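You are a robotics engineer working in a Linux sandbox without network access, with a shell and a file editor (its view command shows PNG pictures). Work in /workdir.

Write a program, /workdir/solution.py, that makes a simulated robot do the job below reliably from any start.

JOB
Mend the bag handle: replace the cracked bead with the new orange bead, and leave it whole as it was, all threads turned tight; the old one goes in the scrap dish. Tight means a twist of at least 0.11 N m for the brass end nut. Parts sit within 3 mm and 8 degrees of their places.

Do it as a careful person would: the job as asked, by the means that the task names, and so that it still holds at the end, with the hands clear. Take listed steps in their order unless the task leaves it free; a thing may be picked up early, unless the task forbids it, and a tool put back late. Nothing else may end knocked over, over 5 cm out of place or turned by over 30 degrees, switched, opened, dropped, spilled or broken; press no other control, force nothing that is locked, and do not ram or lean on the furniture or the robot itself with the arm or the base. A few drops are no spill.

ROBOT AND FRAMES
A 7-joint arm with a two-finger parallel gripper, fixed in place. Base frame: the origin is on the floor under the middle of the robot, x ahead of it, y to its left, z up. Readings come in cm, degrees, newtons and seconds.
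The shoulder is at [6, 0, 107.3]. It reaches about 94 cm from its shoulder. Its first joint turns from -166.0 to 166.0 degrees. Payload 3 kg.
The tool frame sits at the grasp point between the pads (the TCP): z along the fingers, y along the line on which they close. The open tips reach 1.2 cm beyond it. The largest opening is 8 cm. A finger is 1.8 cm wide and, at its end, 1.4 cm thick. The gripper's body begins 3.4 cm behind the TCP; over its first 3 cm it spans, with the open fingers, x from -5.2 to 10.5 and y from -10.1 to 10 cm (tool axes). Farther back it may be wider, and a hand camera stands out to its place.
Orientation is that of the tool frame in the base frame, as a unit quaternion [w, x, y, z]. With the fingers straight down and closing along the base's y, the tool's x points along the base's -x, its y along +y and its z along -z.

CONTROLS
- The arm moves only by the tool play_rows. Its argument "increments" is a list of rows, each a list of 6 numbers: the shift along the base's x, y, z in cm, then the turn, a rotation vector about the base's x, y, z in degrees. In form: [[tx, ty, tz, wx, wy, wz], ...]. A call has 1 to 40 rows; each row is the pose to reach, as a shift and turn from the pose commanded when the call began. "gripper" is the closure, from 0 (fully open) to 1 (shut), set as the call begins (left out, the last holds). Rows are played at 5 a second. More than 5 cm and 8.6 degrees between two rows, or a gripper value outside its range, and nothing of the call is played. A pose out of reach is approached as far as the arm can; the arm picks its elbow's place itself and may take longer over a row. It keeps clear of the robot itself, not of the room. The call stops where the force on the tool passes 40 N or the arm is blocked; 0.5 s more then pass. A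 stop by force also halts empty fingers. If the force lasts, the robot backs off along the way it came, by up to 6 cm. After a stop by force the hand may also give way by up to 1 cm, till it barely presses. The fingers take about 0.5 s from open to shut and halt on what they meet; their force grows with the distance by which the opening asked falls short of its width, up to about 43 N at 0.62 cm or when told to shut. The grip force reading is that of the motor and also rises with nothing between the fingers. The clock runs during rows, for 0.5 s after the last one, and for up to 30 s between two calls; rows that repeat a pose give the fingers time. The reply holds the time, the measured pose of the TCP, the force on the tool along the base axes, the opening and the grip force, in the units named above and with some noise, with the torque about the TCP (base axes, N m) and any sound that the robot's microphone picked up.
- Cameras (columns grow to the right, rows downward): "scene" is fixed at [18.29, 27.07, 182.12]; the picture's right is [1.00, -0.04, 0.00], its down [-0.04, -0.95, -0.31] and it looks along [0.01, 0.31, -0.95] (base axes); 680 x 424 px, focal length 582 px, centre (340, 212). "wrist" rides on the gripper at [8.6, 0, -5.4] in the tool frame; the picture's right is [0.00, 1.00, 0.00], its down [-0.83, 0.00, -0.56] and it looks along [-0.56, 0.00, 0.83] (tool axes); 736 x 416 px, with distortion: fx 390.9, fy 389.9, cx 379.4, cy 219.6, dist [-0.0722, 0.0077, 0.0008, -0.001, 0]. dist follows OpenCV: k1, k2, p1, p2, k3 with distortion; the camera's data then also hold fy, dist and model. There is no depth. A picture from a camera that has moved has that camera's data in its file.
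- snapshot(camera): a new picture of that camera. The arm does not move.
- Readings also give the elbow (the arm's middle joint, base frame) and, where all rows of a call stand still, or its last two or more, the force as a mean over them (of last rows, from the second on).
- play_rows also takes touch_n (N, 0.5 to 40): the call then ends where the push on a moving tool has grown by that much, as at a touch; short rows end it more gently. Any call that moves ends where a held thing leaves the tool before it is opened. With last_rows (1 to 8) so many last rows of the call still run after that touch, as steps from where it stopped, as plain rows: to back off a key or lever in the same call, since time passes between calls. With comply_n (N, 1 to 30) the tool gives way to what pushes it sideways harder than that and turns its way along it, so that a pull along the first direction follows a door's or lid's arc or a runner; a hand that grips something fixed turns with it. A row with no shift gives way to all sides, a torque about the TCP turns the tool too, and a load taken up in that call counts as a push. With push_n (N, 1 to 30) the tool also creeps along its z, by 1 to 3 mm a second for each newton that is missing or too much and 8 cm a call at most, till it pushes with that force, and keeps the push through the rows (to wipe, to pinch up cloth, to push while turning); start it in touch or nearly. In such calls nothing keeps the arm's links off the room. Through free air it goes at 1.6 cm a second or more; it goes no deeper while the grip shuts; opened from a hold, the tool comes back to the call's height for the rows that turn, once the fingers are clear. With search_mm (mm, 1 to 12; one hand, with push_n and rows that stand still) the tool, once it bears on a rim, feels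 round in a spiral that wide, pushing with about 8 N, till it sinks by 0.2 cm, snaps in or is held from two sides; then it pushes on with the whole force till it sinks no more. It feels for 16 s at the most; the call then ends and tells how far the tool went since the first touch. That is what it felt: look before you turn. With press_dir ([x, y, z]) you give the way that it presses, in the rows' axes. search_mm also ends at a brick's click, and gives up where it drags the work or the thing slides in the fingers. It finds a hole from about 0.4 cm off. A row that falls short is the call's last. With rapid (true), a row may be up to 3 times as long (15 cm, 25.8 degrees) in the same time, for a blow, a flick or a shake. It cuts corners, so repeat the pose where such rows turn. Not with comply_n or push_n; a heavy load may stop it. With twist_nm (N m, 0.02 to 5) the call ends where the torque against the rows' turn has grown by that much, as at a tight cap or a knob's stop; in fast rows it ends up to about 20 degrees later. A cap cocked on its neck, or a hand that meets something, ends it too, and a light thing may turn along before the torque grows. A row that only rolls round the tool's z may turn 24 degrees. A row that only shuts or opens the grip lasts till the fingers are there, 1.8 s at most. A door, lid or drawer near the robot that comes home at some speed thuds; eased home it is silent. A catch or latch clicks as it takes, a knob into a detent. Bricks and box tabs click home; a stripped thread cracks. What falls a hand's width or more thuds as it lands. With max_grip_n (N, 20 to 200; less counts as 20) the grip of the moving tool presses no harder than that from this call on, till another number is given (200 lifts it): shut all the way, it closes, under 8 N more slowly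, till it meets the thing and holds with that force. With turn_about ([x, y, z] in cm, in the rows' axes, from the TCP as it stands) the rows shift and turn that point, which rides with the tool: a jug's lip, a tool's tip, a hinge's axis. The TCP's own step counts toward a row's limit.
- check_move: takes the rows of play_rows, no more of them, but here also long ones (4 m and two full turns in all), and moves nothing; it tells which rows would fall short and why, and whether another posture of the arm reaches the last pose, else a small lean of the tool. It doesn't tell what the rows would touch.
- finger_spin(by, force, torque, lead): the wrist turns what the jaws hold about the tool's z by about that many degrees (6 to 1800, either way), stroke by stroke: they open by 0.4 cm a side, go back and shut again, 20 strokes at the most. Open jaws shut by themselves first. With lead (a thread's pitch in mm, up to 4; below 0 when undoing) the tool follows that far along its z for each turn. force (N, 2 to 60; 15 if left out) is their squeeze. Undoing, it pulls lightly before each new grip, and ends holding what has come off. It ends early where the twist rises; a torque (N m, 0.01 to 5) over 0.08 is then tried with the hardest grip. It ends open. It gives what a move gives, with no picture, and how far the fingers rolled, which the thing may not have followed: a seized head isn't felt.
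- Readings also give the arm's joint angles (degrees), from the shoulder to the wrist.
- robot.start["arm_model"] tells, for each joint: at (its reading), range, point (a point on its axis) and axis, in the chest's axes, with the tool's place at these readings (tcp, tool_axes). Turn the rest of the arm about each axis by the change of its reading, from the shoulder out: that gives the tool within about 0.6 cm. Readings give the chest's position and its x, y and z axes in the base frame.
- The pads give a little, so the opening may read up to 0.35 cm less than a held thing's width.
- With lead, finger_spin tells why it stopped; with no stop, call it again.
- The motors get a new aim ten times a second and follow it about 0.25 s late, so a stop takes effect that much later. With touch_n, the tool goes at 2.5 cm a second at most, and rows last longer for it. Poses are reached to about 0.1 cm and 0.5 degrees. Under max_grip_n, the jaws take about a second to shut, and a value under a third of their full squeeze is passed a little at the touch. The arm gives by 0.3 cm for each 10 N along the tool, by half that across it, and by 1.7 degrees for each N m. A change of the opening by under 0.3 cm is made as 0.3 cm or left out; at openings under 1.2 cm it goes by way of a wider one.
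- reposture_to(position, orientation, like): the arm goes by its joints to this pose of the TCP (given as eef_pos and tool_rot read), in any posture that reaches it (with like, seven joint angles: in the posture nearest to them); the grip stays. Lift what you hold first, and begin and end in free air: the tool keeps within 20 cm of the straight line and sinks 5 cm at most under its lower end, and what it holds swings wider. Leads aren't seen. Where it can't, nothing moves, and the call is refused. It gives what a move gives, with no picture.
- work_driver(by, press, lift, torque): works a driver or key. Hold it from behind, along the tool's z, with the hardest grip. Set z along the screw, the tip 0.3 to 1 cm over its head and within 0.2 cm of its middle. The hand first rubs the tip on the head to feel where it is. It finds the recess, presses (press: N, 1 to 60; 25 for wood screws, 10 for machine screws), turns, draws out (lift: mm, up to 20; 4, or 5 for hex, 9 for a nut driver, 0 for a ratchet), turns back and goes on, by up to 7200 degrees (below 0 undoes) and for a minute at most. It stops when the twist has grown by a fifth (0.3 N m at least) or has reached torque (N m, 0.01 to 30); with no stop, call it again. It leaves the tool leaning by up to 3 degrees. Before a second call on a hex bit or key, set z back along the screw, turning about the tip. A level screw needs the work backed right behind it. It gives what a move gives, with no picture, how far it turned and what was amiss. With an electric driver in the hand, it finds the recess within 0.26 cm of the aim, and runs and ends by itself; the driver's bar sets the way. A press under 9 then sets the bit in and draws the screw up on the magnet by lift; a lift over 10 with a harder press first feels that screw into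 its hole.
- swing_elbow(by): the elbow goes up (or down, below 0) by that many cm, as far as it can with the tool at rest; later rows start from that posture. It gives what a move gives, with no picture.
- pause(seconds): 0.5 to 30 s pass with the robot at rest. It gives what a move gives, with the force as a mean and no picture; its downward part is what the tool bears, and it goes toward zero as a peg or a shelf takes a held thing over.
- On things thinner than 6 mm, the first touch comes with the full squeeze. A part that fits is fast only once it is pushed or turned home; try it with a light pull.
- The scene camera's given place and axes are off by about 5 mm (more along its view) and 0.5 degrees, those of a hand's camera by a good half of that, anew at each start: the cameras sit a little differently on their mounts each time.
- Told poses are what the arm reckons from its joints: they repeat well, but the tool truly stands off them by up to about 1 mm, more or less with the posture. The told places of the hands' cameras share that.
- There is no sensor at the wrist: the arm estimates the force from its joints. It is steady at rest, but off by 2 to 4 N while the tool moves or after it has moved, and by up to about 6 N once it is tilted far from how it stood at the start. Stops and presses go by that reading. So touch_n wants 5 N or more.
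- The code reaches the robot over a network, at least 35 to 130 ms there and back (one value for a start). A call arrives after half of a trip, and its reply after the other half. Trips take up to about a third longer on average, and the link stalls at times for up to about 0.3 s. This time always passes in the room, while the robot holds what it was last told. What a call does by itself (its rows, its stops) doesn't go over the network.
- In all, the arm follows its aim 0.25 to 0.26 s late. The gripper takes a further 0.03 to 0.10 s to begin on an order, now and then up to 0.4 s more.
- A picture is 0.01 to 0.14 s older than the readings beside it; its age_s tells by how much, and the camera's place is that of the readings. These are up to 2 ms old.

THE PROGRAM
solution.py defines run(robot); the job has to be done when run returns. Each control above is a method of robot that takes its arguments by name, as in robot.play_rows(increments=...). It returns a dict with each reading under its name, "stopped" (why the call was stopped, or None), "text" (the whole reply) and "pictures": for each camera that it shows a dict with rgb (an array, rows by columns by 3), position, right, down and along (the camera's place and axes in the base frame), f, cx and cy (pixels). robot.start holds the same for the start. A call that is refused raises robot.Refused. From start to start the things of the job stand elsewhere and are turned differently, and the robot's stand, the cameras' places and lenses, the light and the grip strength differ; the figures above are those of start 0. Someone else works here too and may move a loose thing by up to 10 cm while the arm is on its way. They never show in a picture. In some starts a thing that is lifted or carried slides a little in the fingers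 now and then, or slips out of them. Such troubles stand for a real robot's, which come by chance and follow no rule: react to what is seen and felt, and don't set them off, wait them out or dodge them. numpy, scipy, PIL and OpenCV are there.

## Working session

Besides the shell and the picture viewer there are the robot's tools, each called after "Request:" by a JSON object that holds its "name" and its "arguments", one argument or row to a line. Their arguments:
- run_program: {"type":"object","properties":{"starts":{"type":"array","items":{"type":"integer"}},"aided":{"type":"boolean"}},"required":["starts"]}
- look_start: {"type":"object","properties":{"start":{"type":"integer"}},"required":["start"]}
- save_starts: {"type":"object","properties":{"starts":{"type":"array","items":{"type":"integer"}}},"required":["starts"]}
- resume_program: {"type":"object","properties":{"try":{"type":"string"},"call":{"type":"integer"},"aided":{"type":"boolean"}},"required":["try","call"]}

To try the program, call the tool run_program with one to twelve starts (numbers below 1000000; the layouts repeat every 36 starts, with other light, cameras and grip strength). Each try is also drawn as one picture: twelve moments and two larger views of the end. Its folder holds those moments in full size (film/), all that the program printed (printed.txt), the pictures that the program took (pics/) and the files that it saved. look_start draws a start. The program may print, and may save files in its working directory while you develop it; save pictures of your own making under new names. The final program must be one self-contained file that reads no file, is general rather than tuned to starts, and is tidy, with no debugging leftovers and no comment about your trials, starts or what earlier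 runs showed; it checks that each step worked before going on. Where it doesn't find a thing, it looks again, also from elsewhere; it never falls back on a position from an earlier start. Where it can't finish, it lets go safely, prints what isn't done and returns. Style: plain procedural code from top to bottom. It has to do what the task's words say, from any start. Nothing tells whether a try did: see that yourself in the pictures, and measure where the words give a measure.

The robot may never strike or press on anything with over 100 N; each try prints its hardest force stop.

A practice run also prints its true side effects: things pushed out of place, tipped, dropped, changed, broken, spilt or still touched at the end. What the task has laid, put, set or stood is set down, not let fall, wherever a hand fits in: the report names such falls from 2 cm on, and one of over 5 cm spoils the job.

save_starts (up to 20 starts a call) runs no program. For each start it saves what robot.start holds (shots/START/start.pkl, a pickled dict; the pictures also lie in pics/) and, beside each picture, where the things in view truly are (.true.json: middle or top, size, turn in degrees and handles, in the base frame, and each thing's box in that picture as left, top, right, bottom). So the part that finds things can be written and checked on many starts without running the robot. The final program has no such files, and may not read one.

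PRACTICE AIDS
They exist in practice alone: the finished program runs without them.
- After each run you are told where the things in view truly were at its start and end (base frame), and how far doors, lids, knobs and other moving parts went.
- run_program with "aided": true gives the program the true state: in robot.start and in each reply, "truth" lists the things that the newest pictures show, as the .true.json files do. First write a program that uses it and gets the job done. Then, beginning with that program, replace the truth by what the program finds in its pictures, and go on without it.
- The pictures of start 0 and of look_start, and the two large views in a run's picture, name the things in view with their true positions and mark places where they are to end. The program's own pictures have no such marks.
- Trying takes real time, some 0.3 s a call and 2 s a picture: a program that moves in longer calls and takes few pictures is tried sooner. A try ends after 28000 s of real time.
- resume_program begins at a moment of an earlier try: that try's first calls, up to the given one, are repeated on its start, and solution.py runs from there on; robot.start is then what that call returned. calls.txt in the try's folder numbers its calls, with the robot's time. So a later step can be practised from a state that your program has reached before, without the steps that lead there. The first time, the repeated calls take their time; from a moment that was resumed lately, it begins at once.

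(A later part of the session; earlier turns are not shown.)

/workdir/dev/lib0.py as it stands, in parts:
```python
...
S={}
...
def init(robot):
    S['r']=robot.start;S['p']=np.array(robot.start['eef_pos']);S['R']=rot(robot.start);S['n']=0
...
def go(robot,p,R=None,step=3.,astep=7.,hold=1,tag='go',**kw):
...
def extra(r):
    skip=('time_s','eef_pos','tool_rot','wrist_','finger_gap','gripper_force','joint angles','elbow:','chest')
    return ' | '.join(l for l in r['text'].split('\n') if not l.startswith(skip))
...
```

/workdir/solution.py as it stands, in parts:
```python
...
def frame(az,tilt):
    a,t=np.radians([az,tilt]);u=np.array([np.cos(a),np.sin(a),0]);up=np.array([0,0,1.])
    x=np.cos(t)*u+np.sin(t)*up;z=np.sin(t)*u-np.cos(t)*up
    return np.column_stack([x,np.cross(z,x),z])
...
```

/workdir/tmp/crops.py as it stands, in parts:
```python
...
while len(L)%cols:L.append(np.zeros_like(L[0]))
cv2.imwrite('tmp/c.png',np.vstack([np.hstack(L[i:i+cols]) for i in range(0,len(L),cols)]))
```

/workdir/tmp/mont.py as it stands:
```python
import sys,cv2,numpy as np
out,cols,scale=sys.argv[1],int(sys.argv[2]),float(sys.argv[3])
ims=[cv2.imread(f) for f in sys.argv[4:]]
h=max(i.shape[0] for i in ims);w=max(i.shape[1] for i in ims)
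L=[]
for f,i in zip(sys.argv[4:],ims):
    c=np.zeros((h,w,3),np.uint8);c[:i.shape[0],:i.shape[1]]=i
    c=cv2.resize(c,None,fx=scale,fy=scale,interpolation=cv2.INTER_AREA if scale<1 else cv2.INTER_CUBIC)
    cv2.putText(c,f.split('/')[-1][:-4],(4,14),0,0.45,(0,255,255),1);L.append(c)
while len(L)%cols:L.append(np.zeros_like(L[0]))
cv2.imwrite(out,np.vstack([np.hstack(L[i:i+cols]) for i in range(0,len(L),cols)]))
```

```bash
cd /workdir
cat > dev/p1_head.py <<'E'
"""Mend the bag handle: swap its cracked bead for the new orange one.

Lengths are in cm and angles in degrees, in the robot's base frame.
"""
import cv2
import numpy as np
from scipy.spatial.transform import Rotation

UP = np.array([0.0, 0.0, 1.0])
SHOULDER = np.array([6.0, 0.0, 107.3])

# The workplace and the parts.
TABLE_Z = 74.0
FLOOR_Z = TABLE_Z + 0.5                  # inside the tray and the dish
TRAY = {"size": (18.0, 13.0), "top": TABLE_Z + 1.1, "colour": "grey"}
DISH = {"size": (10.6, 8.6), "top": TABLE_Z + 2.6, "colour": "red"}
BEAD_R, BEAD_H, FACE_R, HOLE_R = 1.25, 2.2, 0.875, 0.27
NUT_R, NUT_BODY_H, NUT_H = 1.05, 1.3, 3.3
STACK = ["cream", "green", "cracked", "green", "cream"]
STACK_Z = TABLE_Z + 4.3 + BEAD_H * np.arange(5)
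NUT_Z = STACK_Z[-1] + BEAD_H / 2         # the nut's underside when it is tight
ROD_TOP = NUT_Z + 0.9

# Colours as (log red/green, log green/blue) less the table's: middle, spread.
COLOURS = {
    "wood": ((0.0, 0.0), (0.08, 0.13)),
    "grey": ((-0.21, -0.34), (0.09, 0.11)),
    "red": ((0.65, -0.22), (0.28, 0.22)),
    "green": ((-0.75, -0.2), (0.36, 0.25)),
    "cream": ((-0.16, -0.16), (0.1, 0.12)),
    "orange": ((0.32, 0.9), (0.25, 0.45)),
    "cracked": ((0.18, 0.3), (0.17, 0.28)),
    "nut": ((0.03, 0.6), (0.17, 0.42)),
}


# ---------------------------------------------------------------- geometry

def turn(vector):
    """The rotation matrix of a rotation vector in degrees."""
    return Rotation.from_rotvec(vector, degrees=True).as_matrix()


def heading(angle):
    return np.array([np.cos(np.radians(angle)), np.sin(np.radians(angle)), 0.0])


def bearing(place):
    """The direction from the shoulder to a place."""
    return np.degrees(np.arctan2(place[1] - SHOULDER[1], place[0] - SHOULDER[0]))


def at_height(place, z):
    return np.array([place[0], place[1], z], float)


def apart(a, b):
    return np.hypot(a[0] - b[0], a[1] - b[1])


def rings(profile, count=72):
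    """Points on a turned body, from (radius, height) pairs."""
    a = np.linspace(0, 2 * np.pi, count, endpoint=False)
    return np.vstack([np.c_[r * np.cos(a), r * np.sin(a), np.full(count, h)] for r, h in profile])


def grid(middle, reach, step):
    """A square of places on the table, indexed by y and then x."""
    ticks = np.arange(-round(reach / step), round(reach / step) + 1) * step
    x, y = np.meshgrid(middle[0] + ticks, middle[1] + ticks)
    return np.dstack([x, y, np.full_like(x, TABLE_Z)])


# ---------------------------------------------------------------- pictures

def develop(raw):
    """Add to a picture its camera as a matrix and its colours relative to the table."""
    rgb = np.asarray(raw["rgb"], np.float32)
    log = np.log(cv2.GaussianBlur(rgb, (0, 0), 0.8) + 8)
    tone = np.dstack([log[..., 0] - log[..., 1], log[..., 1] - log[..., 2], log[..., 1]])
    sample = tone[::4, ::4].reshape(-1, 3)
    wood = np.array([0.26, 0.39, 5.0])
    for spread in ((0.13, 0.18), (0.08, 0.12), (0.06, 0.1)):
        near = (np.abs(sample[:, :2] - wood[:2]) < spread).all(axis=1)
        if near.sum() > 200:
            wood = np.median(sample[near], axis=0)
    return {"rgb": rgb, "tone": (tone - wood).astype(np.float32),
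            "place": np.array(raw["position"], float),
            "axes": np.array([raw["right"], raw["down"], raw["along"]], float),
            "focal": np.array([raw["f"], raw.get("fy", raw["f"])]),
            "centre": np.array([raw["cx"], raw["cy"]]),
            "dist": np.array(raw.get("dist", np.zeros(5)), float),
            "hidden": np.zeros(rgb.shape[:2], np.float32)}


def project(pic, points):
    """The pixels of points; those far outside the view land outside the picture."""
    c = (points - pic["place"]) @ pic["axes"].T
    depth = np.maximum(c[..., 2], 0.1)
    x, y = np.clip(c[..., 0] / depth, -1.5, 1.5), np.clip(c[..., 1] / depth, -1.5, 1.5)
    k1, k2, p1, p2, k3 = pic["dist"]
    r2 = x * x + y * y
    bulge = 1 + r2 * (k1 + r2 * (k2 + r2 * k3))
    u = x * bulge + 2 * p1 * x * y + p2 * (r2 + 2 * x * x)
    v = y * bulge + 2 * p2 * x * y + p1 * (r2 + 2 * y * y)
    return np.stack([u, v], axis=-1) * pic["focal"] + pic["centre"]


def read(image, pixels, outside=0.0):
    """An image's values at a table of pixels."""
    return cv2.remap(image, pixels.astype(np.float32), None, cv2.INTER_LINEAR,
                     borderMode=cv2.BORDER_CONSTANT, borderValue=(outside,) * 3)


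def likeness(pic, colour):
    """How well each pixel has a colour, from 0 to 1."""
    middle, spread = COLOURS[colour]
    off = (pic["tone"][..., :2] - np.float32(middle)) / np.float32(spread)
    return (1 - pic["hidden"]) / (1 + (off ** 2).sum(axis=2) ** 2)


# ---------------------------------------------------------------- finding things roughly

def spot_handle(pic, middle, reach):
    """Where the beads' colours stand one above the other: (place, score)."""
    places = grid(middle, reach, min(0.3, reach / 30))
    toward = (pic["place"] - places) * (1, 1, 0)
    toward /= np.linalg.norm(toward, axis=2, keepdims=True) + 1e-6
    across = np.cross(toward, UP)
    maps = {colour: likeness(pic, colour) for colour in set(STACK)}

    def seen(colour, z, shift):
        return read(maps[colour], project(pic, places + shift + UP * (z - TABLE_Z)))

    score = sum(np.sqrt(seen(colour, z, 1.1 * toward)) for colour, z in zip(STACK, STACK_Z))
    score += sum(seen("green", TABLE_Z + 2.5, 1.3 * (toward + side * across)) for side in (-1, 1))
    for side in (-1, 1):
        score -= sum(seen("green", z, 2.2 * side * across) for z in STACK_Z[[2, 4]])
    wood = read(likeness(pic, "wood"), project(pic, places))
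    size = int(14 / (places[0, 1, 0] - places[0, 0, 0]))
    score = score / 7 * np.minimum(1, 3 * cv2.blur(wood, (size, size)))
    best = np.unravel_index(score.argmax(), score.shape)
    return places[best], score[best]


def match_box(pic, box, middle, reach, step, angles):
    """The best place and turn for a tray or dish among those given: (place, turn, score)."""
    half = np.array(box["size"]) / 2
    margin = np.hypot(*half) + 2
    places = grid(middle, reach + margin, step)
    low, high = project(pic, places), project(pic, places + UP * (box["top"] - TABLE_Z))
    like = likeness(pic, box["colour"])
    inside = np.minimum(read(like, low), read(like, high))
    wood = likeness(pic, "wood")
    around = np.maximum(read(wood, low), read(wood, high))
    offsets = grid((0, 0), margin, step)
    far = np.linalg.norm(places[..., :2] - middle[:2], axis=2) > reach
    best = (middle, 0.0, -np.inf)
    for angle in angles:
        out = (np.abs(offsets @ turn(UP * angle))[..., :2] - half).max(axis=2)
        body = np.clip(0.5 - out / step, 0, 1).astype(np.float32)
        ring = np.clip(0.5 - (out - 1.5) / step, 0, 1).astype(np.float32) - body
        rim = body - np.clip(0.5 - (out + 1.5) / step, 0, 1).astype(np.float32)
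        kernel = (rim / rim.sum() + body / body.sum()) / 2 - ring / ring.sum()
        score = cv2.filter2D(inside - around, -1, kernel, borderType=cv2.BORDER_CONSTANT) / 2
        score[far] = -1
        peak = np.unravel_index(score.argmax(), score.shape)
        if score[peak] > best[2]:
            best = (places[peak], angle, score[peak])
    return best


def spot_box(pic, box, middle, reach):
    """Find the tray or the dish: (place, turn, score)."""
    place, angle, _ = match_box(pic, box, middle, reach, 0.6, range(0, 180, 10))
    return match_box(pic, box, place, 1.5, 0.2, angle + np.arange(-8, 9, 2))
E
cat > tmp/ts.py <<'E'
import sys,json,pickle,time;sys.path.insert(0,'dev')
from p1_head import *
np.set_printoptions(precision=1,suppress=True,linewidth=200)
rows=[]
for s in range(108):
    d=pickle.load(open(f'shots/{s}/start.pkl','rb'));pic=develop(d['pictures']['scene'])
    T={}
    for k in (s%36,s%36+36,s%36+72): T.update({t['name']:t for t in json.load(open(f'shots/{k}/pics/000_scene.true.json'))['things']})
    H=np.array(T['brass end nut']['centre']);y=T['brass end nut']['yaw'];tr=H+turn(UP*y)@[-28,-7.5,0];D=np.array(T['scrap dish'].get('centre',T['scrap dish'].get('top')))
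    t0=time.time();h,sh=spot_handle(pic,SHOULDER,90);t1=time.time()
    a=spot_box(pic,TRAY,H,55);b=spot_box(pic,DISH,H,55)
    rows.append((s,apart(h,H),sh,apart(a[0],tr),(a[1]-y+90)%180-90,a[2],apart(b[0],D),(b[1]-T['scrap dish']['yaw']+90)%180-90,b[2],t1-t0,time.time()-t1))
    r=rows[-1]
    if r[1]>2.5 or r[2]<.55 or r[3]>2.5 or r[5]<.55 or r[6]>2.5 or r[8]<.5: print('%d H %.1f %.2f | tray %.1f %.0f %.2f | dish %.1f %.0f %.2f | t %.1f %.1f'%r)
np.set_printoptions(precision=2);print(np.percentile(np.array(rows),[5,50,95],axis=0))
E
python3 tmp/ts.py
```

```text
3 H 0.6 0.61 | tray 10.1 -16 0.40 | dish 0.8 0 0.76 | t 0.4 0.3
4 H 1.9 0.74 | tray 1.6 1 0.63 | dish 48.4 -15 0.25 | t 0.4 0.3
10 H 17.8 0.40 | tray 65.0 -90 0.22 | dish 1.9 0 0.23 | t 0.5 0.3
13 H 0.5 0.67 | tray 0.5 0 0.52 | dish 0.4 0 0.74 | t 0.4 0.3
21 H 57.9 0.34 | tray 38.4 0 0.21 | dish 35.2 -11 0.21 | t 0.4 0.2
31 H 1.1 0.58 | tray 13.3 80 0.42 | dish 47.3 72 0.25 | t 0.4 0.2
45 H 0.4 0.55 | tray 0.1 0 0.84 | dish 0.4 0 0.70 | t 0.4 0.2
47 H 1.5 0.65 | tray 1.3 -2 0.77 | dish 3.0 -88 0.30 | t 0.4 0.2
50 H 0.4 0.68 | tray 17.7 88 0.34 | dish 0.9 0 0.49 | t 0.3 0.2
53 H 0.4 0.64 | tray 35.7 -90 0.49 | dish 1.0 -4 0.28 | t 0.4 0.2
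54 H 0.9 0.51 | tray 0.7 0 0.83 | dish 0.9 0 0.74 | t 0.3 0.2
57 H 0.6 0.72 | tray 0.5 0 0.75 | dish 0.4 -1 0.49 | t 0.4 0.3
59 H 0.1 0.46 | tray 0.9 0 0.61 | dish 1.0 0 0.43 | t 0.4 0.2
63 H 0.4 0.75 | tray 0.6 0 0.83 | dish 0.7 -1 0.47 | t 0.4 0.2
67 H 0.4 0.64 | tray 0.6 0 0.82 | dish 0.5 0 0.49 | t 0.4 0.3
69 H 39.6 0.38 | tray 46.1 -90 0.18 | dish 38.0 -80 0.21 | t 0.4 0.2
77 H 1.1 0.51 | tray 0.9 0 0.68 | dish 1.0 -1 0.72 | t 0.4 0.2
92 H 2.6 0.76 | tray 2.1 0 0.84 | dish 1.8 0 0.72 | t 0.4 0.3
95 H 0.4 0.64 | tray 34.5 -84 0.41 | dish 1.4 -90 0.35 | t 0.4 0.3
[[  5.35   0.22   0.52   0.22  -1.65   0.41   0.16  -3.3    0.29   0.33   0.23]
 [ 53.5    0.79   0.7    0.7    0.     0.86   0.76   0.     0.74   0.38   0.25]
 [101.65   2.     0.78  16.2    1.     0.89   2.11   1.     0.77   0.45   0.27]]
```

```bash
cd /workdir; python3 tmp/mont.py tmp/m.png 4 0.5 $(for s in 10 21 69 47 50 53 59 95; do echo shots/$s/pics/000_scene.png; done); cat > tmp/w.py <<'E'
import sys,pickle;sys.path.insert(0,'dev')
from p1_head import *
for s in (10,21,69,47,50,53,59,95):
    rgb=pickle.load(open(f'shots/{s}/start.pkl','rb'))['pictures']['scene']['rgb'].astype(np.float32)
    log = np.log(cv2.GaussianBlur(rgb, (0, 0), 0.8) + 8)
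    h,xe,ye=np.histogram2d((log[...,0]-log[...,1]).ravel(),(log[...,1]-log[...,2]).ravel(),[np.arange(-.1,.6,.02),np.arange(-.1,.9,.02)])
    h=cv2.GaussianBlur(h,(0,0),1);pk=(h==cv2.dilate(h,np.ones((5,5))))&(h>200)
    print(s,[(round(float(xe[i]),2),round(float(ye[j]),2),int(h[i,j])) for i,j in zip(*np.nonzero(pk))])
E
python3 tmp/w.py
```

```text
10 [(0.18, 0.22, 7933), (0.3, 0.42, 4693)]
21 [(0.14, 0.18, 10157), (0.3, 0.44, 4547)]
69 [(-0.02, 0.42, 307), (0.08, 0.12, 7796), (0.14, 0.22, 7415), (0.3, 0.48, 4436)]
47 [(0.1, 0.18, 9862), (0.26, 0.42, 6068)]
50 [(0.04, 0.04, 3381), (0.12, 0.16, 10843), (0.28, 0.4, 5951)]
53 [(0.08, 0.12, 12798), (0.24, 0.38, 5727)]
59 [(0.02, 0.2, 1128), (0.06, 0.08, 10189), (0.3, 0.42, 2027)]
95 [(-0.02, 0.0, 1716), (0.1, 0.16, 8282), (0.24, 0.36, 7800)]
```

View /workdir/tmp/m.png

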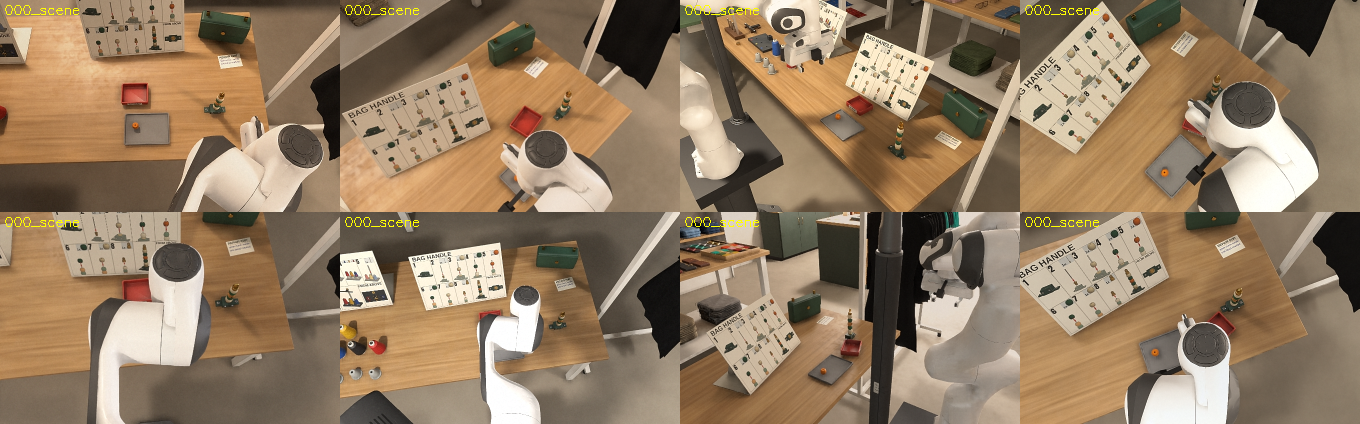

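```bash
cd /workdir; python3 - <<'E'
s=open('dev/p1_head.py').read()
a=s.index("def develop(raw):");b=s.index("    return {\"rgb\": rgb,")
s=s[:a]+'''def table_tone(tone):
    """The table's tone in a picture: of the common wood-like colours, the richest."""
    sample = tone[::3, ::3].reshape(-1, 3)
    counts, red, green = np.histogram2d(*sample[:, :2].T, [np.arange(-0.1, 0.6, 0.02),
                                                          np.arange(-0.1, 0.9, 0.02)])
    counts = cv2.GaussianBlur(counts, (0, 0), 1)
    common = (counts == cv2.dilate(counts, np.ones((5, 5)))) & (counts > len(sample) / 600)
    peaks = [(red[i] + 0.01, green[j] + 0.01) for i, j in zip(*np.nonzero(common))]
    peaks = [(a, b) for a, b in peaks if 0.12 < a < 0.42 and 0.24 < b < 0.62]
    if not peaks:
        return np.array([0.26, 0.39, 5.0])
    near = (np.abs(sample[:, :2] - max(peaks, key=sum)) < (0.05, 0.08)).all(axis=1)
    return np.median(sample[near], axis=0)


def develop(raw):
    """Add to a picture its camera as a matrix and its colours relative to the table."""
    rgb = np.asarray(raw["rgb"], np.float32)
    log = np.log(cv2.GaussianBlur(rgb, (0, 0), 0.8) + 8)
    tone = np.dstack([log[..., 0] - log[..., 1], log[..., 1] - log[..., 2], log[..., 1]])
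'''+s[b:].replace("(tone - wood)","(tone - table_tone(tone))")
s+='''

# ---------------------------------------------------------------- measuring outlines

NORMALS = rings([(1.0, 0.0)], 60)[:, :2]
BEAD_BODY = rings([(BEAD_R - (BEAD_R - FACE_R) * t ** 2, t * BEAD_H / 2)
                   for t in np.linspace(-1, 1, 17)])
BEAD = [(rings([(HOLE_R, BEAD_H / 2)]), "rim"), (rings([(FACE_R, BEAD_H / 2)]), "rim"),
        (BEAD_BODY, "solid")]
NUT_BODY = rings([(NUT_R, 0.0), (NUT_R, NUT_BODY_H - 0.2), (NUT_R - 0.2, NUT_BODY_H)])
NUT_TAB = rings([(0.8, NUT_BODY_H), (0.8, NUT_H - 0.8), (0.55, NUT_H - 0.2), (0.1, NUT_H)])
NUT = [(NUT_TAB, "cover"), (NUT_BODY, "solid")]


def remounted(pic, mount):
    """The picture with its camera shifted (cm) and turned (degrees) in its own axes."""
    return dict(pic, place=pic["place"] + mount[:3] @ pic["axes"],
                axes=turn(mount[3:]) @ pic["axes"])


def find_edges(pic, pixels, normals, reach):
    """How far along their normals the edges near these pixels lie, and how sharp they are."""
    steps = np.arange(-reach - 1.5, reach + 1.75, 0.5)
    line = pixels[:, None] + steps[:, None] * normals[:, None]
    along = normals[:, None, ::-1] * (1, -1)
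    colour = sum(read(pic["rgb"], line + k * along) for k in (-1, 0, 1)) / 3
    slope = np.linalg.norm(colour[:, 4:] - colour[:, :-4], axis=2)
    steps = steps[2:-2]
    peak = (slope[:, 1:-1] >= slope[:, :-2]) & (slope[:, 1:-1] > slope[:, 2:])
    merit = np.sqrt(slope[:, 1:-1]) * peak * np.exp(-0.5 * (steps[1:-1] / reach) ** 2)
    rows, best = np.arange(len(pixels)), merit.argmax(axis=1) + 1
    before, here, after = (slope[rows, best + k] for k in (-1, 0, 1))
    fine = 0.25 * (after - before) / np.maximum(2 * here - before - after, 1e-3)
    return steps[best] + np.clip(fine, -0.5, 0.5), here * (merit.max(axis=1) > 0)


def trace(views, reach):
    """Match the visible parts of convex outlines with edges.

    A view is a picture and its outlines, front to back. Gives for each outline the
    points matched and their normals, and for all of them the offsets and weights.
    """
    matched, offsets, weights = [], [], []
    for pic, outlines in views:
        covers = []
        for points, kind in outlines:
            pixels = project(pic, points)
            extent = pixels @ NORMALS.T
            index, support = extent.argmax(axis=0), extent.max(axis=0)
            pixels = pixels[index]
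            keep = read(pic["hidden"], pixels[None], 1.0)[0] < 0.5
            keep &= ((pixels > 5) & (pixels < np.array(pic["hidden"].shape[::-1]) - 6)).all(axis=1)
            for cover in covers:
                keep &= (pixels @ NORMALS.T - cover).max(axis=1) > 2
            if kind != "rim":
                covers.append(support)
            keep &= kind != "cover"
            matched.append((index[keep], NORMALS[keep]))
            if keep.any():
                offset, sharp = find_edges(pic, pixels[keep], NORMALS[keep], reach)
                shared = np.bincount(index[keep])[index[keep]]
                offsets.append(offset)
                weights.append(sharp ** 2 / (sharp ** 2 + 15 ** 2) / shared)
    return matched, np.concatenate(offsets + [[0.0]]), np.concatenate(weights + [[0.0]])


def along_normals(views, matched):
    outlines = [(pic, points) for pic, shapes in views for points, _ in shapes]
    return np.concatenate([(project(pic, points[index]) * normals).sum(axis=1)
                           for (pic, points), (index, normals) in zip(outlines, matched)] + [[0.0]])


def fit(model, start, spread, reaches=(6, 4, 3, 2, 2), prior=None):
    """Adjust a model's numbers till its outlines lie on edges: (numbers, share that does)."""
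    x, spread = np.array(start, float), np.array(spread, float)
    prior = x.copy() if prior is None else prior
    for reach in reaches:
        views = model(x)
        matched, offsets, weights = trace(views, reach)
        here = along_normals(views, matched)
        slopes = np.column_stack([along_normals(model(x + 0.01 * step), matched) - here
                                  for step in np.diag(spread)]) / 0.01
        move = np.zeros(len(x))
        for _ in range(8):
            miss = offsets - slopes @ move
            robust = weights / (1 + (miss / (0.35 * reach)) ** 2) ** 2
            pull = slopes.T * robust
            move = np.linalg.solve(pull @ slopes + np.eye(len(x)),
                                   pull @ offsets + (prior - x) / spread)
        x += move * spread
    return x, (weights * (np.abs(miss) < 1)).sum() / max(len(miss), 30)


def posed(shape, place, axes):
    return [(points @ axes.T + place, kind) for points, kind in shape]


def stack_shape(place, count, nut):
    """The outlines of the lowest beads of the handle, and of its nut."""
    shape = [(points + at_height(place, NUT_Z), "cover") for points, _ in NUT if nut]
    shape += [(BEAD_BODY + at_height(place, z), "solid") for z in STACK_Z[:count][::-1]]
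    return [(points + UP * (place[2] - TABLE_Z), kind) for points, kind in shape]
'''
open('dev/p1_head.py','w').write(s)
E
python3 tmp/ts.py | cut -c1-70
cat > tmp/dbg.py <<'E'
import sys;sys.path.insert(0,'dev')
from p1_head import *
def draw(pic,outlines,k=3,half=70,mid=None,label=''):
    px=np.vstack([project(pic,p) for p,_ in outlines]);c=((px.min(0)+px.max(0))/2 if mid is None else np.array(mid))
    M=np.float32([[k,0,(half-c[0])*k],[0,k,(half-c[1])*k]])
    im=cv2.warpAffine(np.ascontiguousarray(pic['rgb'][...,::-1]).astype(np.uint8),M,(int(2*half*k),)*2,flags=cv2.INTER_CUBIC)
    for p,kind in outlines:
        q=project(pic,p);q=q[(q@NORMALS.T).argmax(0)]
        for u in q[::2]: cv2.circle(im,tuple(int(v) for v in np.round((u-c+half)*k*16)),12,(255,0,255) if kind!='cover' else (255,255,0),-1,cv2.LINE_AA,4)
    cv2.putText(im,label,(3,14),0,.45,(0,255,255),1);return im
def sheet(L,cols,name='tmp/c.png'):
    while len(L)%cols:L.append(np.zeros_like(L[0]))
    cv2.imwrite(name,np.vstack([np.hstack(L[i:i+cols]) for i in range(0,len(L),cols)]))
def load(run,n,cam='wrist'):
    import json
    d=json.load(open(f'runs/{run}/pics/{n:03d}_{cam}.json'));d['rgb']=cv2.imread(f'runs/{run}/pics/{n:03d}_{cam}.png')[...,::-1];return develop(d)
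E
cat > tmp/tc.py <<'E'
import sys,pickle,time;sys.path.insert(0,'tmp')
from dbg import *
np.set_printoptions(precision=3,suppress=True,linewidth=200)
print(pickle.load(open('runs/005_start0/s001_wrist.pkl','rb')).keys())
pics=[load('004_start0',n) for n in (4,8,15,18)]+[load('005_start0',n) for n in (4,12)]
H=np.array([40.5,65,74])
for p in pics:
    h,sc=spot_handle(p,H+[1,-1,0],4);print(h,sc,end=' ')
    x,q=fit(lambda x:[(p,stack_shape(x,5,True))],h,[.5,.5,.3]);print(x,q)
t=time.time()
x,q=fit(lambda x:[(remounted(p,x[3:]),stack_shape(x[:3],5,True)) for p in pics],np.r_[H,np.zeros(6)],[1,1,.2,.3,.3,.3,.4,.4,.4],(10,8,6,4,3,2,2));print(x,q,time.time()-t)
sheet([draw(remounted(p,x[3:]),stack_shape(x[:3],5,True),k=2,half=110) for p in pics],3)
E
python3 tmp/tc.py
```

```text
3 H 0.6 0.61 | tray 40.4 80 0.41 | dish 0.8 0 0.76 | t 0.3 0.3
4 H 1.9 0.74 | tray 1.6 1 0.63 | dish 48.4 -15 0.25 | t 0.4 0.3
13 H 0.5 0.68 | tray 0.5 0 0.52 | dish 0.4 0 0.74 | t 0.4 0.3
21 H 1.4 0.73 | tray 31.8 68 0.39 | dish 1.4 -3 0.71 | t 0.4 0.3
31 H 1.1 0.59 | tray 13.3 80 0.42 | dish 47.3 72 0.25 | t 0.4 0.3
45 H 0.4 0.55 | tray 0.1 0 0.84 | dish 0.4 0 0.70 | t 0.4 0.3
47 H 1.5 0.65 | tray 1.3 -2 0.77 | dish 3.0 -88 0.30 | t 0.4 0.3
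50 H 0.4 0.69 | tray 17.7 88 0.34 | dish 0.9 0 0.49 | t 0.4 0.3
53 H 0.4 0.64 | tray 35.7 -90 0.49 | dish 1.0 -4 0.28 | t 0.4 0.2
54 H 0.9 0.51 | tray 0.7 0 0.86 | dish 0.9 0 0.73 | t 0.4 0.3
57 H 0.6 0.72 | tray 0.5 0 0.75 | dish 0.4 -1 0.49 | t 0.4 0.3
59 H 0.1 0.45 | tray 0.9 0 0.58 | dish 1.0 0 0.42 | t 0.3 0.2
63 H 0.4 0.75 | tray 0.6 0 0.83 | dish 0.7 -1 0.47 | t 0.3 0.3
67 H 0.4 0.64 | tray 0.6 0 0.82 | dish 0.5 0 0.49 | t 0.4 0.3
77 H 1.1 0.51 | tray 0.9 0 0.68 | dish 1.0 -1 0.72 | t 0.4 0.3
92 H 2.6 0.76 | tray 2.1 0 0.84 | dish 1.8 0 0.72 | t 0.4 0.3
95 H 0.4 0.64 | tray 34.5 -84 0.41 | dish 1.4 -90 0.35 | t 0.4 0.3
[[  5.35   0.22   0.61   0.22  -1.     0.5    0.16  -2.     0.43   0.3
 [ 53.5    0.79   0.71   0.7    0.     0.86   0.77   0.     0.74   0.3
 [101.65   1.92   0.79   9.53   1.     0.89   1.82   1.     0.78   0.4
dict_keys(['stopped', 'text', 'taken', 'truth', 'pictures'])
[39.767 65.333 74.   ] 0.6206804 [40.129 65.194 73.91 ] 0.4800839320200832
[39.767 65.467 74.   ] 0.6157035 [39.753 65.455 73.96 ] 0.2774947573983572
[39.633 64.667 74.   ] 0.7887783 [39.785 64.593 73.884] 0.245046089387895
[40.433 64.4   74.   ] 0.7770321 [40.382 64.449 73.925] 0.20669931457203658
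[40.167 65.733 74.   ] 0.84934205 [40.166 65.659 74.069] 0.21688705681677842
[40.3 65.6 74. ] 0.8565466 [40.233 65.543 74.065] 0.16162792708888485
[40.314 65.031 73.968  0.1    0.104 -0.046 -0.282  0.15   0.079] 0.8770461164628208 0.24895858764648438
```

View /workdir/tmp/c.png

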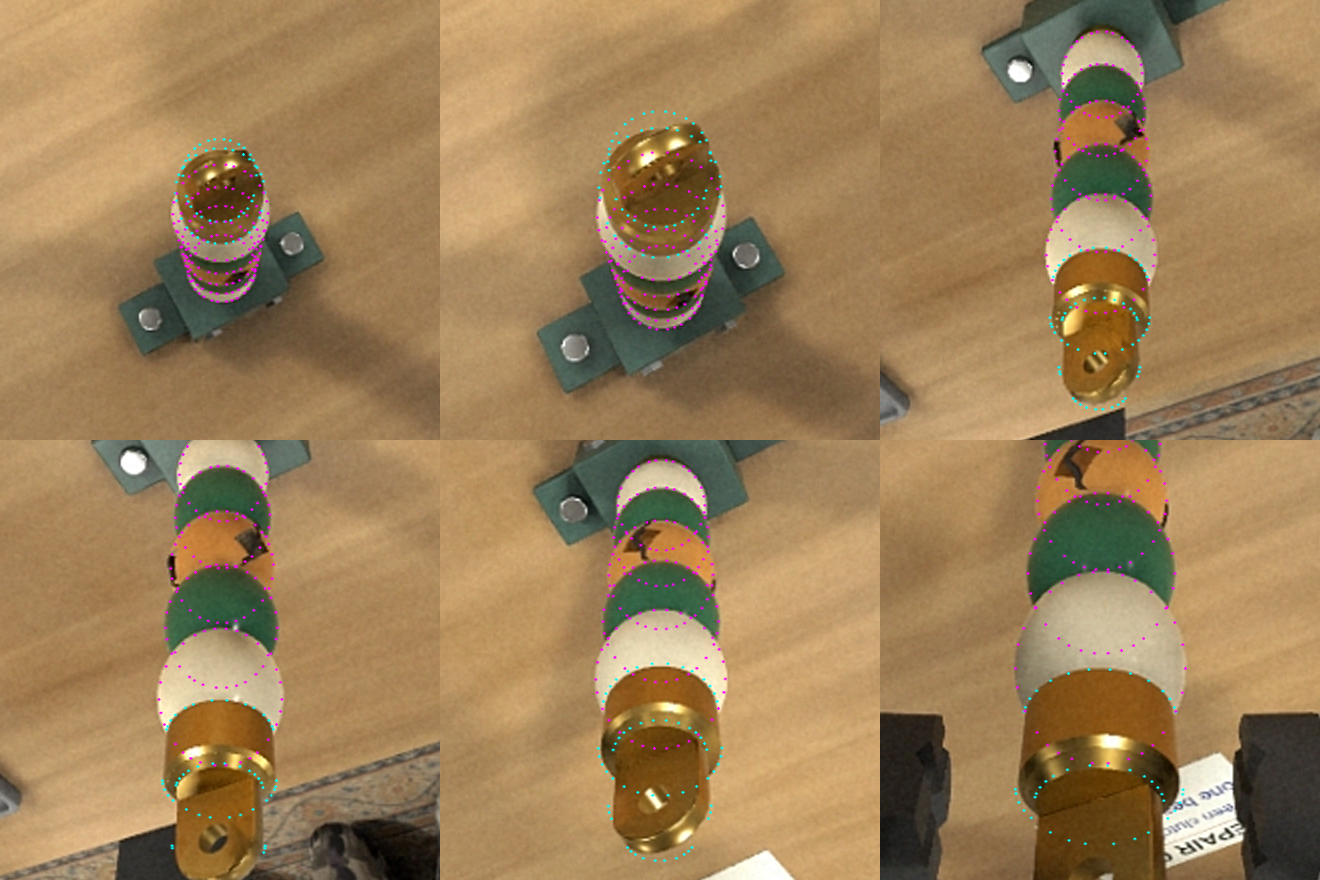

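```bash
cd /workdir; cat > tmp/tc.py <<'E'
import sys,pickle,time;sys.path.insert(0,'tmp')
from dbg import *
np.set_printoptions(precision=3,suppress=True,linewidth=200)
pics=[load('004_start0',n) for n in (4,6,8,15,18)]+[load('005_start0',n) for n in (4,12)]
def body(R,F,Hh,e): return rings([(R-(R-F)*abs(t)**e,t*Hh/2) for t in np.linspace(-1,1,17)])
def model(x):
    P=x[:3];R,F,Hh,e,nr,nh,nc,n0=x[9:]
    nb=rings([(nr,n0),(nr,nh),(nr-nc,nh+nc)]);tab=rings([(0.8,1.6),(0.8,2.5),(.55,3.1),(.1,3.3)])
    z=P[2]-74
    sh=[(tab+at_height(P,88.2+z),'cover'),(nb+at_height(P,88.2+z),'solid')]+[(body(R,F,2.2,e)+at_height(P,82.7+z+Hh*k),'solid') for k in (2,1,0,-1,-2)]
    return [(remounted(p,x[3:9]),sh) for p in pics]
x0=np.r_[40.314,65.031,73.968,0.1,0.104,-0.046,-0.282,0.15,0.079,1.25,.875,2.2,2,1.03,1.35,.2,0]
x,q=fit(model,x0,[1,1,.2,.3,.3,.3,.4,.4,.4,.05,.05,.01,.3,.05,.2,.1,.05],(4,3,3,2,2,2));print(x,q);M=x[3:9]
L=[draw(p,s[:3],k=3,half=60) for p,s in model(x)][1:];L=[L[i] for i in (0,3,4,5)]
# beads on the tray, known height
pb=[load('004_start0',n) for n in (21,24)]+[load('008_start0',n) for n in (103,105,107)]
def m2(x):
    R,F,e,hr=x[4:]
    sh=[(rings([(hr,1.1)]),'rim'),(rings([(F,1.1)]),'rim'),(body(R,F,2.2,e),'solid')]
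    return [(remounted(p,M),posed(sh,at_height(x[:2] if i<2 else x[2:4],75.57),np.eye(3))) for i,p in enumerate(pb)]
y,q=fit(m2,[7.9,58.5,8.2,58.1,1.25,.875,2,.27],[.3]*4+[.05,.05,.3,.03],(8,6,4,3,2,2));print(y,q)
L+=[draw(p,s,k=3,half=60) for p,s in m2(y)][1:]
sheet(L,4)
E
python3 tmp/tc.py
```

```text
[40.322 65.039 73.938  0.098 -0.001 -0.296 -0.018  0.161  0.014  1.29   0.909  2.2    2.187  1.03   1.431  0.2   -0.023] 0.8898418155114459
[ 7.826 58.475  8.19  58.062  1.285  0.893  2.077  0.263] 0.8498823300209776
```

View /workdir/tmp/c.png

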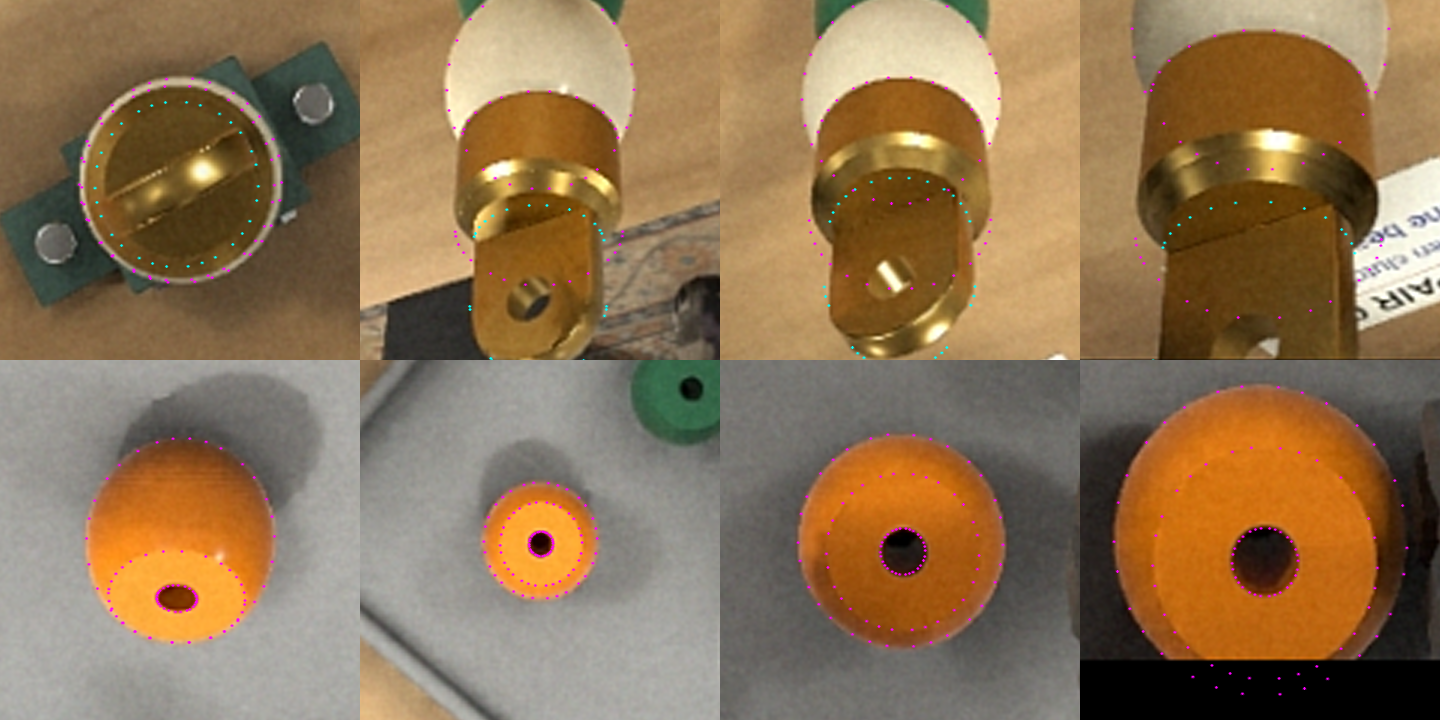

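```bash
cd /workdir
cat > dev/t6.py <<'E'
def run(robot):
    init(robot)
    P=np.array([30,50,0])
    go(robot,P+[0,0,100],frame(-25,0),gripper=0.6)
    for t in (0,45,60,70,80,-15,-25,-35):
        R=frame(-25,t);go(robot,P+[0,0,84],R);go(robot,P+[0,0,80.5],R,touch_n=6)
        r=go(robot,P+[0,0,74],R,step=0.2,touch_n=6);print('TILT',t,round(S['p'][2]-74,2),r['joint angles']);go(robot,P+[0,0,84],R)
    print('CHECK',extra(robot.check_move(increments=[[0,0,5,0,0,0],[60,0,5,0,0,0]])))
    r=robot.check_move(increments=[[0,0,5,0,0,0]]);print('CHECK',r)
E
cat dev/lib0.py dev/t6.py > solution.py
```

```text
(no output)
```

Request:
{"name": "run_program", "arguments": {
  "starts": [0]
}}

```text
start 0: the program ran to its end; ended at 92 s after 35 calls; force stops 0; side effects: none; picture: runs/014_start0/film.png
truly, at the start (base frame, cm): cream bead middle [40.5, 65.0, 78.3], turned 0.0 degrees; green bead middle [40.5, 65.0, 80.5], turned 0.0 degrees; orange bead middle [8.0, 58.5, 75.6], turned 0.0 degrees; green bead middle [40.5, 65.0, 84.9], turned 0.0 degrees; cream bead middle [40.5, 65.0, 87.1], turned 0.0 degrees; brass end nut middle [40.5, 65.0, 89.8], turned 0.0 degrees; cracked bead middle [40.5, 65.0, 82.7], turned 0.0 degrees; scrap dish top [7.5, 72.5, 74.5], turned 0.0 degrees
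truly, at the end (base frame, cm): cream bead middle [40.5, 65.0, 78.3], turned 0.0 degrees; green bead middle [40.5, 65.0, 80.5], turned 0.0 degrees; orange bead middle [8.0, 58.5, 75.6], turned 0.0 degrees; green bead middle [40.5, 65.0, 84.9], turned 0.0 degrees; cream bead middle [40.5, 65.0, 87.1], turned 0.0 degrees; brass end nut middle [40.5, 65.0, 89.8], turned 0.0 degrees; cracked bead middle [40.5, 65.0, 82.7], turned 0.0 degrees; scrap dish top [7.5, 72.5, 74.5], turned 0.0 degrees; bead tray middle [12.5, 57.5, 74.5], turned 0.0 degrees; scrap dish middle [7.5, 72.5, 75.3], turned 0.0 degrees; repair slip middle [49.5, 88.0, 74.0], turned 7.0 degrees
rr [0.2 0.5 0.2] mm [-0.09  0.1  -0.05]
go t 73.2 p [29.99, 49.99, 80.46] F [-1.9, -0.5, 0.7] T [-0.18, -0.06, 0.19] gap 3.17 0.1 q [27.5, 33.8, 31.9, 123.2, 14.2, 32.4, -111.9] stop None []
    err [-0.1 -0.1 -0.4] mm [-0.07  0.1   0.05]
joints allow a turn about the tool's z of: [260.0, -140.0] | stopped in row 28: the force on the tool changed by as much as was asked; the commanded pose now lies on the row's line, as far along as the tool got
go t 79.3 p [30.07, 49.99, 75.47] F [-1.3, -1.4, 3.0] T [-0.19, -0.13, 0.12] gap 3.17 0.1 q [30.4, 40.6, 28.7, 120.9, 13.6, 27.9, -113.6] stop stopped in row 28: the force on the tool changed by as much as was asked; the commanded pose now lies on the row's line, as far along as the tool got []
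    err [ 0.7 -0.1 14.7] mm [-0.09  0.1  -0.05]
TILT -25 1.47 [30.4, 40.6, 28.7, 120.9, 13.6, 27.9, -113.6]
go t 80.7 p [30.0, 49.99, 83.97] F [-2.8, -1.0, 0.4] T [-0.08, -0.26, -0.1] gap 3.17 0.1 q [26.2, 28.9, 33.4, 124.1, 15.9, 35.9, -111.6] stop None []
    err [ 0.  -0.1 -0.3] mm [-0.01 -0.14  0.02]
go t 81.9 p [29.96, 50.01, 84.05] F [-1.8, -1.6, 0.9] T [0.01, -0.24, 0.03] gap 3.17 0.1 q [19.1, 32.8, 38.4, 121.9, 22.8, 40.7, -119.7] stop None []
    err [-0.4  0.1  0.5] mm [0.16 0.02 0.12]
go t 84.1 p [29.99, 49.94, 80.49] F [-2.1, 0.2, 2.2] T [-0.23, -0.16, 0.18] gap 3.17 0.1 q [20.5, 37.7, 36.8, 121.1, 21.2, 37.2, -120.7] stop None []
    err [-0.1 -0.6 -0.1] mm [0.16 0.02 0.12]
joints allow a turn about the tool's z of: [260.0, -140.0] | stopped in row 28: the force on the tool changed by as much as was asked; the commanded pose now lies on the row's line, as far along as the tool got
go t 90.5 p [30.03, 50.05, 75.5] F [-2.3, -0.6, 2.0] T [-0.25, -0.21, 0.11] gap 3.14 0.1 q [23.8, 44.4, 33.3, 118.4, 20.5, 33.4, -122.1] stop stopped in row 28: the force on the tool changed by as much as was asked; the commanded pose now lies on the row's line, as far along as the tool got []
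    err [ 0.3  0.5 15. ] mm [-0.32  0.01 -0.21]
TILT -35 1.5 [23.8, 44.4, 33.3, 118.4, 20.5, 33.4, -122.1]
go t 91.9 p [30.02, 49.94, 83.95] F [-1.4, -1.2, 2.2] T [-0.15, -0.01, -0.1] gap 3.17 0.0 q [19.0, 32.9, 38.5, 122.0, 22.7, 40.5, -119.9] stop None []
    err [ 0.2 -0.6 -0.5] mm [ 0.24 -0.11  0.08]
CHECK would fall short: row 2 (row 2: the arm is stretched; short by 28.1 cm and 0.0 degrees; no clear posture reaches the last pose from here)
CHECK {'stopped': None, 'text': 'every row is in reach', 'every row is in reach': '', 'pictures': {}}
```

```bash
cd /workdir; grep -E "TILT|CHECK" $(ls -d runs/* | tail -1)/printed.txt
```

```text
TILT 0 1.21 [54.9, 35.3, 8.1, 123.3, -12.4, 22.0, -82.2]
TILT 45 1.45 [81.7, 40.9, -7.3, 113.1, -53.9, 51.6, -35.1]
TILT 60 2.19 [87.5, 45.4, -8.6, 108.4, -58.2, 65.3, -29.9]
TILT 70 3.35 [90.0, 48.6, -8.6, 104.9, -60.6, 75.3, -28.5]
TILT 80 4.73 [92.6, 51.8, -9.1, 101.7, -62.6, 84.6, -27.6]
TILT -15 1.39 [38.9, 37.7, 22.0, 122.7, 3.8, 23.8, -101.6]
TILT -25 1.47 [30.4, 40.6, 28.7, 120.9, 13.6, 27.9, -113.6]
TILT -35 1.5 [23.8, 44.4, 33.3, 118.4, 20.5, 33.4, -122.1]
CHECK would fall short: row 2 (row 2: the arm is stretched; short by 28.1 cm and 0.0 degrees; no clear posture reaches the last pose from here)
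CHECK {'stopped': None, 'text': 'every row is in reach', 'every row is in reach': '', 'pictures': {}}
```

```bash
cd /workdir; cat > dev/t6.py <<'E'
def run(robot):
    init(robot)
    H=np.array([40.33,65.04,0]);R=frame(270,0)
    go(robot,H+[0,0,98],R,gripper=0.6)
    for y in (0,8,-8):
      for x in ((-2.5,-3.5,-4.5,-5.5,2.5,3.5,5,7,9) if y==0 else (0,-2.5,-3.5,-5,3)):
        P=H-R@[x,y,0]
        go(robot,P+[0,0,94],R);go(robot,P+[0,0,89],R);r=go(robot,P+[0,0,82],R,step=0.3,touch_n=6)
        print('PROBE',x,y,round(S['p'][2]-91.5,2),r['wrist_force']);go(robot,P+[0,0,94],R)
E
cat dev/lib0.py dev/t6.py > solution.py; python3 tmp/mont.py tmp/m.png 3 0.6 $(ls runs/014_start0/film/* | sed -n '4,9p')
```

```text
(no output)
```

Request:
{"name": "run_program", "arguments": {
  "starts": [0],
  "aided": true
}}

```text
start 0: the program ran to its end; ended at 156 s after 77 calls; force stops 0; side effects: none; picture: runs/015_start0/film.png
truly, at the start (base frame, cm): cream bead middle [40.5, 65.0, 78.3], turned 0.0 degrees; green bead middle [40.5, 65.0, 80.5], turned 0.0 degrees; orange bead middle [8.0, 58.5, 75.6], turned 0.0 degrees; green bead middle [40.5, 65.0, 84.9], turned 0.0 degrees; cream bead middle [40.5, 65.0, 87.1], turned 0.0 degrees; brass end nut middle [40.5, 65.0, 89.8], turned 0.0 degrees; cracked bead middle [40.5, 65.0, 82.7], turned 0.0 degrees; scrap dish top [7.5, 72.5, 74.5], turned 0.0 degrees
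truly, at the end (base frame, cm): cream bead middle [40.5, 65.0, 78.3], turned 0.0 degrees; green bead middle [40.5, 65.0, 80.5], turned 0.0 degrees; orange bead middle [8.0, 58.5, 75.6], turned 0.0 degrees; green bead middle [40.5, 65.0, 84.9], turned 0.0 degrees; cream bead middle [40.5, 65.0, 87.1], turned 0.0 degrees; handle rod middle [40.5, 65.0, 81.7], turned 0.0 degrees; brass end nut middle [40.5, 65.0, 89.8], turned 0.0 degrees; cracked bead middle [40.5, 65.0, 82.7], turned 0.0 degrees; scrap dish top [7.5, 72.5, 74.5], turned 0.0 degrees; bead tray middle [12.5, 57.5, 74.5], turned 0.0 degrees; scrap dish middle [7.5, 72.5, 75.3], turned 0.0 degrees; repair slip middle [49.5, 88.0, 74.0], turned 7.0 degrees; bag handle leaflet middle [5.6, 91.5, 87.3], turned 0.0 degrees; clutch bag middle [46.4, 100.6, 81.6], turned -12.0 degrees
47.9, -20.4] stop None []
    err [ 0.2  0.1 -0.2] mm [0.24 0.24 0.16]
go t 134.9 p [32.29, 61.56, 82.03] F [-1.0, -1.3, 0.4] T [0.0, -0.09, 0.08] gap 3.17 0.1 q [61.0, 40.2, 6.5, 98.8, -6.5, 41.1, -18.9] stop None []
    err [-0.4  0.2  0.3] mm [ 0.08 -0.08 -0.32]
PROBE -3.5 -8 -9.47 [-1.0, -1.3, 0.4]
go t 136.5 p [32.38, 61.51, 94.02] F [-0.1, -1.7, -0.2] T [0.15, 0.16, -0.09] gap 3.17 0.0 q [60.9, 28.9, 6.9, 97.9, -4.4, 53.5, -20.7] stop None []
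    err [ 0.5 -0.3  0.2] mm [-0.24 -0.24  0.16]
go t 137.5 p [32.34, 60.02, 93.98] F [-0.8, -1.2, -0.5] T [0.14, 0.04, -0.04] gap 3.17 0.0 q [59.8, 26.5, 7.2, 101.9, -3.6, 51.6, -21.8] stop None []
    err [ 0.1 -0.2 -0.2] mm [0.41 0.24 0.32]
go t 138.7 p [32.34, 60.06, 88.98] F [0.8, -1.2, 0.3] T [-0.03, 0.25, -0.05] gap 3.17 0.1 q [60.3, 31.1, 6.7, 102.5, -5.1, 46.9, -20.1] stop None []
    err [ 0.1  0.2 -0.2] mm [-0.32 -0.16 -0.32]
go t 144.3 p [32.31, 60.09, 81.98] F [-0.5, -0.2, -0.3] T [-0.09, -0.08, 0.13] gap 3.17 0.1 q [60.3, 38.3, 6.5, 102.5, -6.4, 39.4, -19.8] stop None []
    err [-0.2  0.5 -0.2] mm [ 0.24 -0.08  0.16]
PROBE -5 -8 -9.52 [-0.5, -0.2, -0.3]
go t 146.1 p [32.33, 59.99, 94.04] F [-0.7, -1.8, 0.2] T [0.04, 0.03, -0.16] gap 3.17 0.1 q [58.5, 26.7, 8.7, 101.6, -4.6, 52.3, -20.6] stop None []
    err [ 0.  -0.5  0.4] mm [-0.08  0.24 -0.32]
go t 147.5 p [32.24, 68.07, 93.99] F [-1.1, 0.0, 0.0] T [-0.01, -0.2, 0.07] gap 3.17 0.0 q [63.9, 40.1, 6.8, 79.3, -5.1, 60.9, -18.8] stop None []
    err [-0.9  0.3 -0.1] mm [-0.   -0.16  0.32]
go t 148.8 p [32.42, 68.02, 88.98] F [-1.3, -0.6, -0.3] T [0.04, -0.1, -0.03] gap 3.17 0.0 q [63.8, 43.8, 6.6, 80.7, -5.6, 55.8, -18.1] stop None []
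    err [ 0.9 -0.2 -0.2] mm [-0.08 -0.08 -0.16]
joints allow a turn about the tool's z of: [160.0, -210.0] | stopped in row 23: the force on the tool changed by as much as was asked; the commanded pose now lies on the row's line, as far along as the tool got
go t 153.9 p [32.29, 68.1, 82.95] F [-0.4, 1.3, -0.2] T [-0.12, 0.09, 0.14] gap 3.17 0.1 q [63.7, 49.6, 6.8, 79.8, -6.2, 51.3, -18.2] stop stopped in row 23: the force on the tool changed by as much as was asked; the commanded pose now lies on the row's line, as far along as the tool got []
    err [-0.4  0.6  9.5] mm [-0.24  0.41  0.16]
PROBE 3 -8 -8.55 [-0.4, 1.3, -0.2]
go t 155.5 p [32.42, 67.92, 94.02] F [-0.4, -2.6, 1.2] T [0.17, 0.08, -0.28] gap 3.17 0.0 q [62.8, 40.0, 8.0, 79.7, -5.7, 60.6, -18.1] stop None []
    err [ 0.9 -1.2  0.2] mm [ 0.24  0.08 -0.08]
```

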